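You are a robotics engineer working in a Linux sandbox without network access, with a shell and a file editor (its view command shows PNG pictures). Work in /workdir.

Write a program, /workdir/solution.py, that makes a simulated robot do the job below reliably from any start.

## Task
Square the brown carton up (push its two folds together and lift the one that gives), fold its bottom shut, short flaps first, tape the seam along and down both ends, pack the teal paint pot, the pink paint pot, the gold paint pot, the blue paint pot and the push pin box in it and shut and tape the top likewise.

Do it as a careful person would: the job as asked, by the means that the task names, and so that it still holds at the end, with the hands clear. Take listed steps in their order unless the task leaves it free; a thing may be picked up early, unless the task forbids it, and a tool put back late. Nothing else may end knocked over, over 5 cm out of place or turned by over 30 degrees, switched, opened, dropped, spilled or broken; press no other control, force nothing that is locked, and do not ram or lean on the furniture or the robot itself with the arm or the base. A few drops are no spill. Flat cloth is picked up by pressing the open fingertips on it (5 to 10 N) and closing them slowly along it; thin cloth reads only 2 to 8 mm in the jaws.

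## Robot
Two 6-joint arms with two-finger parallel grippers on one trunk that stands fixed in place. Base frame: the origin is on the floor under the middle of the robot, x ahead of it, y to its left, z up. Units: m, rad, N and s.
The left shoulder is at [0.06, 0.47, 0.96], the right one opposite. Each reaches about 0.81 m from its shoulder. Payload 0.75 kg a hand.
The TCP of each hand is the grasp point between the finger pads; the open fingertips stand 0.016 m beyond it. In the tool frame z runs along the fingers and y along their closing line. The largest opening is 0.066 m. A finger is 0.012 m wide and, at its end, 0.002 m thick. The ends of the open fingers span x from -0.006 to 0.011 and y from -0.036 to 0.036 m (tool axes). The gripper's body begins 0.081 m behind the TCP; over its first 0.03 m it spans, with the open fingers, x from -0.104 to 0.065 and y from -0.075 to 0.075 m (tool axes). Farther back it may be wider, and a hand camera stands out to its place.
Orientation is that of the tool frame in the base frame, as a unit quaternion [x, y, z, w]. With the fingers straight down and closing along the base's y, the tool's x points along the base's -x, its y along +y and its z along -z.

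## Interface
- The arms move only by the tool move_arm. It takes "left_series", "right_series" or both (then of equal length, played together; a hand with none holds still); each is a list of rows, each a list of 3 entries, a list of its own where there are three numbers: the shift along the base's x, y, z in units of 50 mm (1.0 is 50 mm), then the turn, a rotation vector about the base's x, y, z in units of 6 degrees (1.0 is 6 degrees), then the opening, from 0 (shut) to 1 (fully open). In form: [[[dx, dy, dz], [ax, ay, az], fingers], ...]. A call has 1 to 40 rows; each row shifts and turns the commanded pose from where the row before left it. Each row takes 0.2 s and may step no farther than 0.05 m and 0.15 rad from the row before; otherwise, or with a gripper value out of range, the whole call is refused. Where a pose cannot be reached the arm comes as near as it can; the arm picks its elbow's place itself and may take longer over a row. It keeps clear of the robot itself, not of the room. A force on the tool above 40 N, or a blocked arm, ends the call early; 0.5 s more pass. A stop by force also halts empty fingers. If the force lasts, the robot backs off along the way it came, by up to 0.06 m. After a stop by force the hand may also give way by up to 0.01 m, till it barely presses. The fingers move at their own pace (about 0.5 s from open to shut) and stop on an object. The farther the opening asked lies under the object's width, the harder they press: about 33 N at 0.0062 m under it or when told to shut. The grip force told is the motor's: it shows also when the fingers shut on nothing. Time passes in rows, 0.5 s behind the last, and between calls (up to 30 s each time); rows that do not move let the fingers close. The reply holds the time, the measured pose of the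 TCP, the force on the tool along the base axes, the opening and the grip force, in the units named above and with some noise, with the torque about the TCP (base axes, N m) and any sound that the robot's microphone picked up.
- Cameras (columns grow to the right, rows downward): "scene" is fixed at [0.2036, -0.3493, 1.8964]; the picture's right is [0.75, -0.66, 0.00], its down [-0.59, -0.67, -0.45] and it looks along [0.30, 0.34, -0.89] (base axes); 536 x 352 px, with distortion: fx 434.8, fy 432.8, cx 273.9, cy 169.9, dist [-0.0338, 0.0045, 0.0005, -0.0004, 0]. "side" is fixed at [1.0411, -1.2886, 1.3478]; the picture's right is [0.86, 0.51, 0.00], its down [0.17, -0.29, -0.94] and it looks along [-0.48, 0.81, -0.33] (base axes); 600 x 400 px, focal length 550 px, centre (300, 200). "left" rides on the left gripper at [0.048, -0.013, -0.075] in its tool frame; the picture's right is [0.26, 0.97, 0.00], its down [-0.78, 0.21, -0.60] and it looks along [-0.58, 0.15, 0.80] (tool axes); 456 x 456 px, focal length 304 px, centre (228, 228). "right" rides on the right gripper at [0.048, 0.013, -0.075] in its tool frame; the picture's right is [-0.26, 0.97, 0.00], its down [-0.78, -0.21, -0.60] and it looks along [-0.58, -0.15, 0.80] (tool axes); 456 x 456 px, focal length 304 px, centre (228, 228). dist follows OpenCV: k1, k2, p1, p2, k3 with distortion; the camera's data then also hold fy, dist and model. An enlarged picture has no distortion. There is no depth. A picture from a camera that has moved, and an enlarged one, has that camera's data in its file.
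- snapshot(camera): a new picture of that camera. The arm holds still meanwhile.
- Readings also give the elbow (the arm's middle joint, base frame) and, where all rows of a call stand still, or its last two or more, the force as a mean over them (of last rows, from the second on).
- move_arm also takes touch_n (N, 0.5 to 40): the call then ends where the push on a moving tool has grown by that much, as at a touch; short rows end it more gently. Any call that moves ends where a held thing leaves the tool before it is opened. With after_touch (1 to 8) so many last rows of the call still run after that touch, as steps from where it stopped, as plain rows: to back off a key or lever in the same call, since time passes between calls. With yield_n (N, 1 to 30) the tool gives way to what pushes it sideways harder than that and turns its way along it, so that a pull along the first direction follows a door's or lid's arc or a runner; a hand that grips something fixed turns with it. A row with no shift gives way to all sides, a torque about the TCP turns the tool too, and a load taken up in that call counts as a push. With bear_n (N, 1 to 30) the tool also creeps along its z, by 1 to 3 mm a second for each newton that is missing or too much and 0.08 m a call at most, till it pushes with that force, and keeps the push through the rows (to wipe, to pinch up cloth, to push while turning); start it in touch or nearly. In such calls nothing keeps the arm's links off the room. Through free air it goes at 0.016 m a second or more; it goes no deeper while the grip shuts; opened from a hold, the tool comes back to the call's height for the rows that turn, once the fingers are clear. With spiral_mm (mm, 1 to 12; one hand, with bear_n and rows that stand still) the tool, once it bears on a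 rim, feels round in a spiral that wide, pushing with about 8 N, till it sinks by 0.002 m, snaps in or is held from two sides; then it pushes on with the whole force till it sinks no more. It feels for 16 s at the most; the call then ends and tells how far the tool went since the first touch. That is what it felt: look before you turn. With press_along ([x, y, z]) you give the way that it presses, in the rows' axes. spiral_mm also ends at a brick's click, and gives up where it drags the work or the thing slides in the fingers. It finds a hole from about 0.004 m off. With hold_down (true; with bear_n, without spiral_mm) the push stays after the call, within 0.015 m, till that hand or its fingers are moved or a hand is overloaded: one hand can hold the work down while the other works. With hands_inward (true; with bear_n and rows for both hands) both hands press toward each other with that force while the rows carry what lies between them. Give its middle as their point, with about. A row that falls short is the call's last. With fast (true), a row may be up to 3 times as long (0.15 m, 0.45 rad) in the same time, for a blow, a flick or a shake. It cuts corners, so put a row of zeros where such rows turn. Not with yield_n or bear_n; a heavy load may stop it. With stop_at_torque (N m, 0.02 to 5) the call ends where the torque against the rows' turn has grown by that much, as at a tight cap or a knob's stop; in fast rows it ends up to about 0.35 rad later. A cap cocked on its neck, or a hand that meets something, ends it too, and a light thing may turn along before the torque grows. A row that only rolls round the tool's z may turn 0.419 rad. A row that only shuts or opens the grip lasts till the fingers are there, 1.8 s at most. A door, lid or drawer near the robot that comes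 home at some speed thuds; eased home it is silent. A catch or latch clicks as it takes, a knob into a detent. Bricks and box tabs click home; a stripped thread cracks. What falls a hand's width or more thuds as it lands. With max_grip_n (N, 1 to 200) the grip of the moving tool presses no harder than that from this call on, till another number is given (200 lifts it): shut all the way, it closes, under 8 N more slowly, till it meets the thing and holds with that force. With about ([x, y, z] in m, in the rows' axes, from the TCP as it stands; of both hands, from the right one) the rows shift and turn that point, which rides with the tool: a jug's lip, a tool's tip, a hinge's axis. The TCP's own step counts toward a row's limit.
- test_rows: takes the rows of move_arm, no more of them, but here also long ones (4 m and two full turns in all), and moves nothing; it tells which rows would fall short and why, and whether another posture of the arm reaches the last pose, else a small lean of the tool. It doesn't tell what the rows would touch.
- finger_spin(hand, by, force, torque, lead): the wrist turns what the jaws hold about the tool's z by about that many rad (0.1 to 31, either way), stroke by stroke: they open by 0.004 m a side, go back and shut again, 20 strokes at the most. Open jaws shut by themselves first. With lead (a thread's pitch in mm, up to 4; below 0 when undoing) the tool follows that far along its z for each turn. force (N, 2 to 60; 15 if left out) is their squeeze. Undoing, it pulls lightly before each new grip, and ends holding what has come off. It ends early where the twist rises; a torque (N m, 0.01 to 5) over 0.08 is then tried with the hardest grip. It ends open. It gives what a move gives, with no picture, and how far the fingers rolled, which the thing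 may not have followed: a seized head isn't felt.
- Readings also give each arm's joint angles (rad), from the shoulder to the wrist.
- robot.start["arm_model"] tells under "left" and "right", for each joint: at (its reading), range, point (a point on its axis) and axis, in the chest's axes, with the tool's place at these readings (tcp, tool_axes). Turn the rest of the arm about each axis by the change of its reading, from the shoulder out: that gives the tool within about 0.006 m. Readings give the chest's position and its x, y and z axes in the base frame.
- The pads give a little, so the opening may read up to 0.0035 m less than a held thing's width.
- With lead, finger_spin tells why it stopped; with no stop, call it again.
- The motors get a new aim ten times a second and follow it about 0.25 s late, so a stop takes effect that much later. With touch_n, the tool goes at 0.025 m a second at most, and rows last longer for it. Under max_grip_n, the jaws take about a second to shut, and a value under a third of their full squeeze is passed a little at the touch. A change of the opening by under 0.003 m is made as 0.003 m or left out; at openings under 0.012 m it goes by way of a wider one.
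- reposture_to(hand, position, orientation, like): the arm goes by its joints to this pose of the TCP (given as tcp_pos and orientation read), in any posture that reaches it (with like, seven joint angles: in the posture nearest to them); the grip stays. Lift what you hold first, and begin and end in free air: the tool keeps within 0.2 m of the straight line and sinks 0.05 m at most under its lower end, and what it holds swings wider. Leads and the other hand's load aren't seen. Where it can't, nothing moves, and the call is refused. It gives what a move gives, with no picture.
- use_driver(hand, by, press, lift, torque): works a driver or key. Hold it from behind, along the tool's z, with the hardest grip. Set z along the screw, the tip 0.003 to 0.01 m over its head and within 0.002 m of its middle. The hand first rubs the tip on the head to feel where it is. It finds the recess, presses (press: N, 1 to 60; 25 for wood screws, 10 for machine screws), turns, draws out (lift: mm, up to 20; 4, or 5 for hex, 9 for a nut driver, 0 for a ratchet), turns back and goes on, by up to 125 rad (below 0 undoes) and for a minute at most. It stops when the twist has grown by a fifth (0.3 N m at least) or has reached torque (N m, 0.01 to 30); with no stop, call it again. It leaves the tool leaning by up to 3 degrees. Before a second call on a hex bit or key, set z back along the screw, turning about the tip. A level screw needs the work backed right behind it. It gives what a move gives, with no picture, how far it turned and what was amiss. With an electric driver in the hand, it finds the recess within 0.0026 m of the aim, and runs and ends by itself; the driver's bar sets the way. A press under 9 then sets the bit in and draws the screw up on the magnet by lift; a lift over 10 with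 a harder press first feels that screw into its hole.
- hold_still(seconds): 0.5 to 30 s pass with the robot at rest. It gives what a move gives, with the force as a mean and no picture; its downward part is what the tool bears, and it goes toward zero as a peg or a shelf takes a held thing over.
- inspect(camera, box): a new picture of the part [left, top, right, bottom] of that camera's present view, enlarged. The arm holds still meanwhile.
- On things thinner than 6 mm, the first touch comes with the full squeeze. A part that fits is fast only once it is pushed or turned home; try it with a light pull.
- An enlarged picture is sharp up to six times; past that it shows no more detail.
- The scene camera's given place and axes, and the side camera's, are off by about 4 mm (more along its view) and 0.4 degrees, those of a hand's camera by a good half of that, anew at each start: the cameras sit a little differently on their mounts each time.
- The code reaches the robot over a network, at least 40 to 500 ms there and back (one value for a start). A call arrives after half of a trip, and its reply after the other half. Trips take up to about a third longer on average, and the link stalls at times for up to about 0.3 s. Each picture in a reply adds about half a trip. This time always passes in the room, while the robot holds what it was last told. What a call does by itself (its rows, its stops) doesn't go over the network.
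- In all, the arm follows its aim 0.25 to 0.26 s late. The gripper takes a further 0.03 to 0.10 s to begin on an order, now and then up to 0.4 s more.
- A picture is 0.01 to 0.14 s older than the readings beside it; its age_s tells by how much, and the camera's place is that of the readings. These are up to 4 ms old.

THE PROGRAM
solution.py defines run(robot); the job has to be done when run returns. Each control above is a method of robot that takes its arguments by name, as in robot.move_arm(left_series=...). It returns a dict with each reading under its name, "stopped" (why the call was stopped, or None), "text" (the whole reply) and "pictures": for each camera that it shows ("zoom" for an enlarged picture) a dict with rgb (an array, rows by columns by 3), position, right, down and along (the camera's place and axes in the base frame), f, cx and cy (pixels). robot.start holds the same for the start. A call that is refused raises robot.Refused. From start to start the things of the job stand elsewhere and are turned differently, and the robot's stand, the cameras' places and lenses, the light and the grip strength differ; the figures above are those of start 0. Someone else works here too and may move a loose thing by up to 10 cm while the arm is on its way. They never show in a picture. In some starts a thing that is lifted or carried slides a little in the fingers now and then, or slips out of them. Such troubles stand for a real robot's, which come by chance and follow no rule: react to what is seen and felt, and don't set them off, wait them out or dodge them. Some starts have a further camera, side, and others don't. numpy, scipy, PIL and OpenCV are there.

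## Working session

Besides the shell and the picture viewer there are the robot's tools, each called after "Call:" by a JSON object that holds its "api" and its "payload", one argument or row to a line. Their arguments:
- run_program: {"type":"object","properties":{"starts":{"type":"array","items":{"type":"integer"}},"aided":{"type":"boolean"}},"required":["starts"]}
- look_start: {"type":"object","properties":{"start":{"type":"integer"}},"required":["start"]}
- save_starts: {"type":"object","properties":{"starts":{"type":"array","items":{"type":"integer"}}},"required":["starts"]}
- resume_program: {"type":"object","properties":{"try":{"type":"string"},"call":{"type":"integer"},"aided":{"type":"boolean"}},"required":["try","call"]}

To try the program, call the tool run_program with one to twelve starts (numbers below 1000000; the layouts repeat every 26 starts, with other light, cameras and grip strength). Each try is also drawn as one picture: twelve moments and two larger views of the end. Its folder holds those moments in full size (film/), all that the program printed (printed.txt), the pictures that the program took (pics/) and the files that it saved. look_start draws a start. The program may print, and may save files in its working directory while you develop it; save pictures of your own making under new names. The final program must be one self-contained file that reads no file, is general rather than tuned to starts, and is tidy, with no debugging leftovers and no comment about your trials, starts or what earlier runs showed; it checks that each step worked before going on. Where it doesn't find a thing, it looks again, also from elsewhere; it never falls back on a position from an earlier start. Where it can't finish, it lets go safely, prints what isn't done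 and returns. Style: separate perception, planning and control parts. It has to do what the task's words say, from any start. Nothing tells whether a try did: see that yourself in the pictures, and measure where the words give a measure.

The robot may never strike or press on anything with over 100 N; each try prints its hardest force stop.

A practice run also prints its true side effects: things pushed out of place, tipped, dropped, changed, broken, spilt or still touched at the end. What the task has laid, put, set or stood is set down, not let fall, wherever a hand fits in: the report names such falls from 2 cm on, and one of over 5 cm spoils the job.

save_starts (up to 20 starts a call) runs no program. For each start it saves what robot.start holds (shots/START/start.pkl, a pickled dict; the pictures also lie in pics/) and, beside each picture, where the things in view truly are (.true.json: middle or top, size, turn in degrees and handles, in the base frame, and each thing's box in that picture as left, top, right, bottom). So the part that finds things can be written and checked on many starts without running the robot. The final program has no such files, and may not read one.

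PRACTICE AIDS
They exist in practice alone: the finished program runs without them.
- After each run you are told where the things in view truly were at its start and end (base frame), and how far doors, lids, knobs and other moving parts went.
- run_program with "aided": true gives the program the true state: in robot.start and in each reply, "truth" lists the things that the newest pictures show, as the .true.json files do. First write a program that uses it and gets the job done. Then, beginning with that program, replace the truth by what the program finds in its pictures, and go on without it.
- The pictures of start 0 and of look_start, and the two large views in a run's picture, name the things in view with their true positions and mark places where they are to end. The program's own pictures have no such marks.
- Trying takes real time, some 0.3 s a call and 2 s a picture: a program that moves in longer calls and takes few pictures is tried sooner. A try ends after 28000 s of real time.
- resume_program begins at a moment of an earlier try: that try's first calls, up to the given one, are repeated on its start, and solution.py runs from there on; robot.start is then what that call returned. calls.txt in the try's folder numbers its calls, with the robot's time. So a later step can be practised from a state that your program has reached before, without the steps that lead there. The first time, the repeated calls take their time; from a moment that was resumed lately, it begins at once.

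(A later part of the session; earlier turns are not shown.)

View /workdir/view/ends172.png

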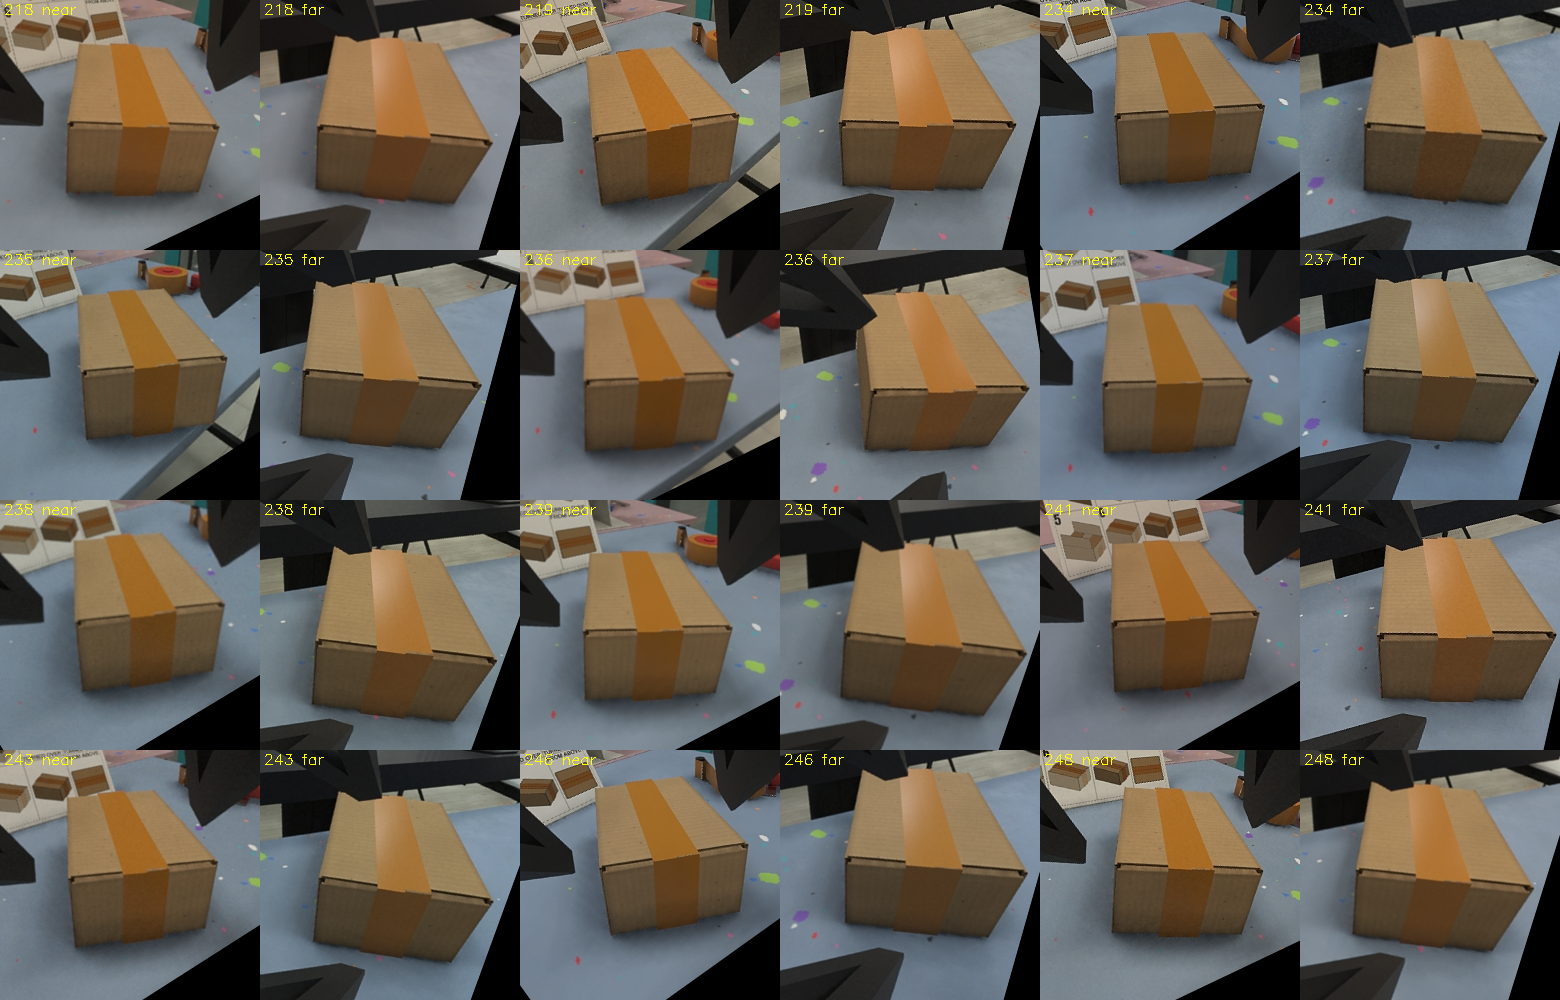

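View /workdir/view/m.png

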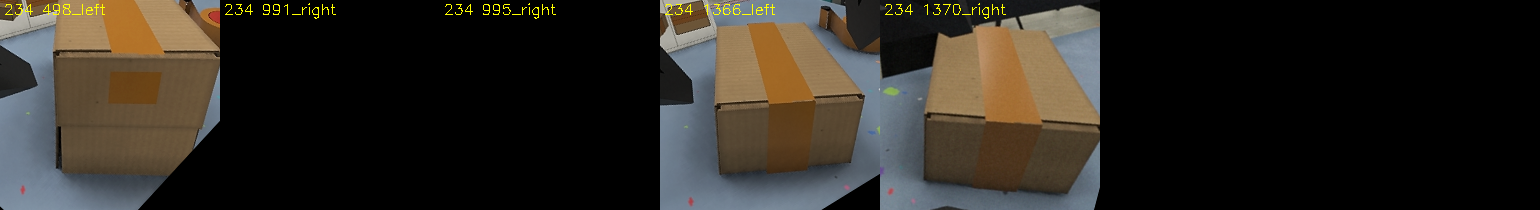

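```bash
cd /workdir && cmp solution.py old/clean_172.py && echo "identical to the tried build" && python3 -m py_compile solution.py && echo compiles && wc -l solution.py && grep -nE "truth|open\(|pickle|np\.load|imread|imwrite|\.save\(" solution.py; grep -nE "^(import|from) " solution.py
```

```text
identical to the tried build
compiles
2716 solution.py
8:import contextlib
9:import copy
10:import itertools
11:import math
12:from math import radians as rad
14:import cv2
15:import numpy as np
16:from scipy.spatial.transform import Rotation
```

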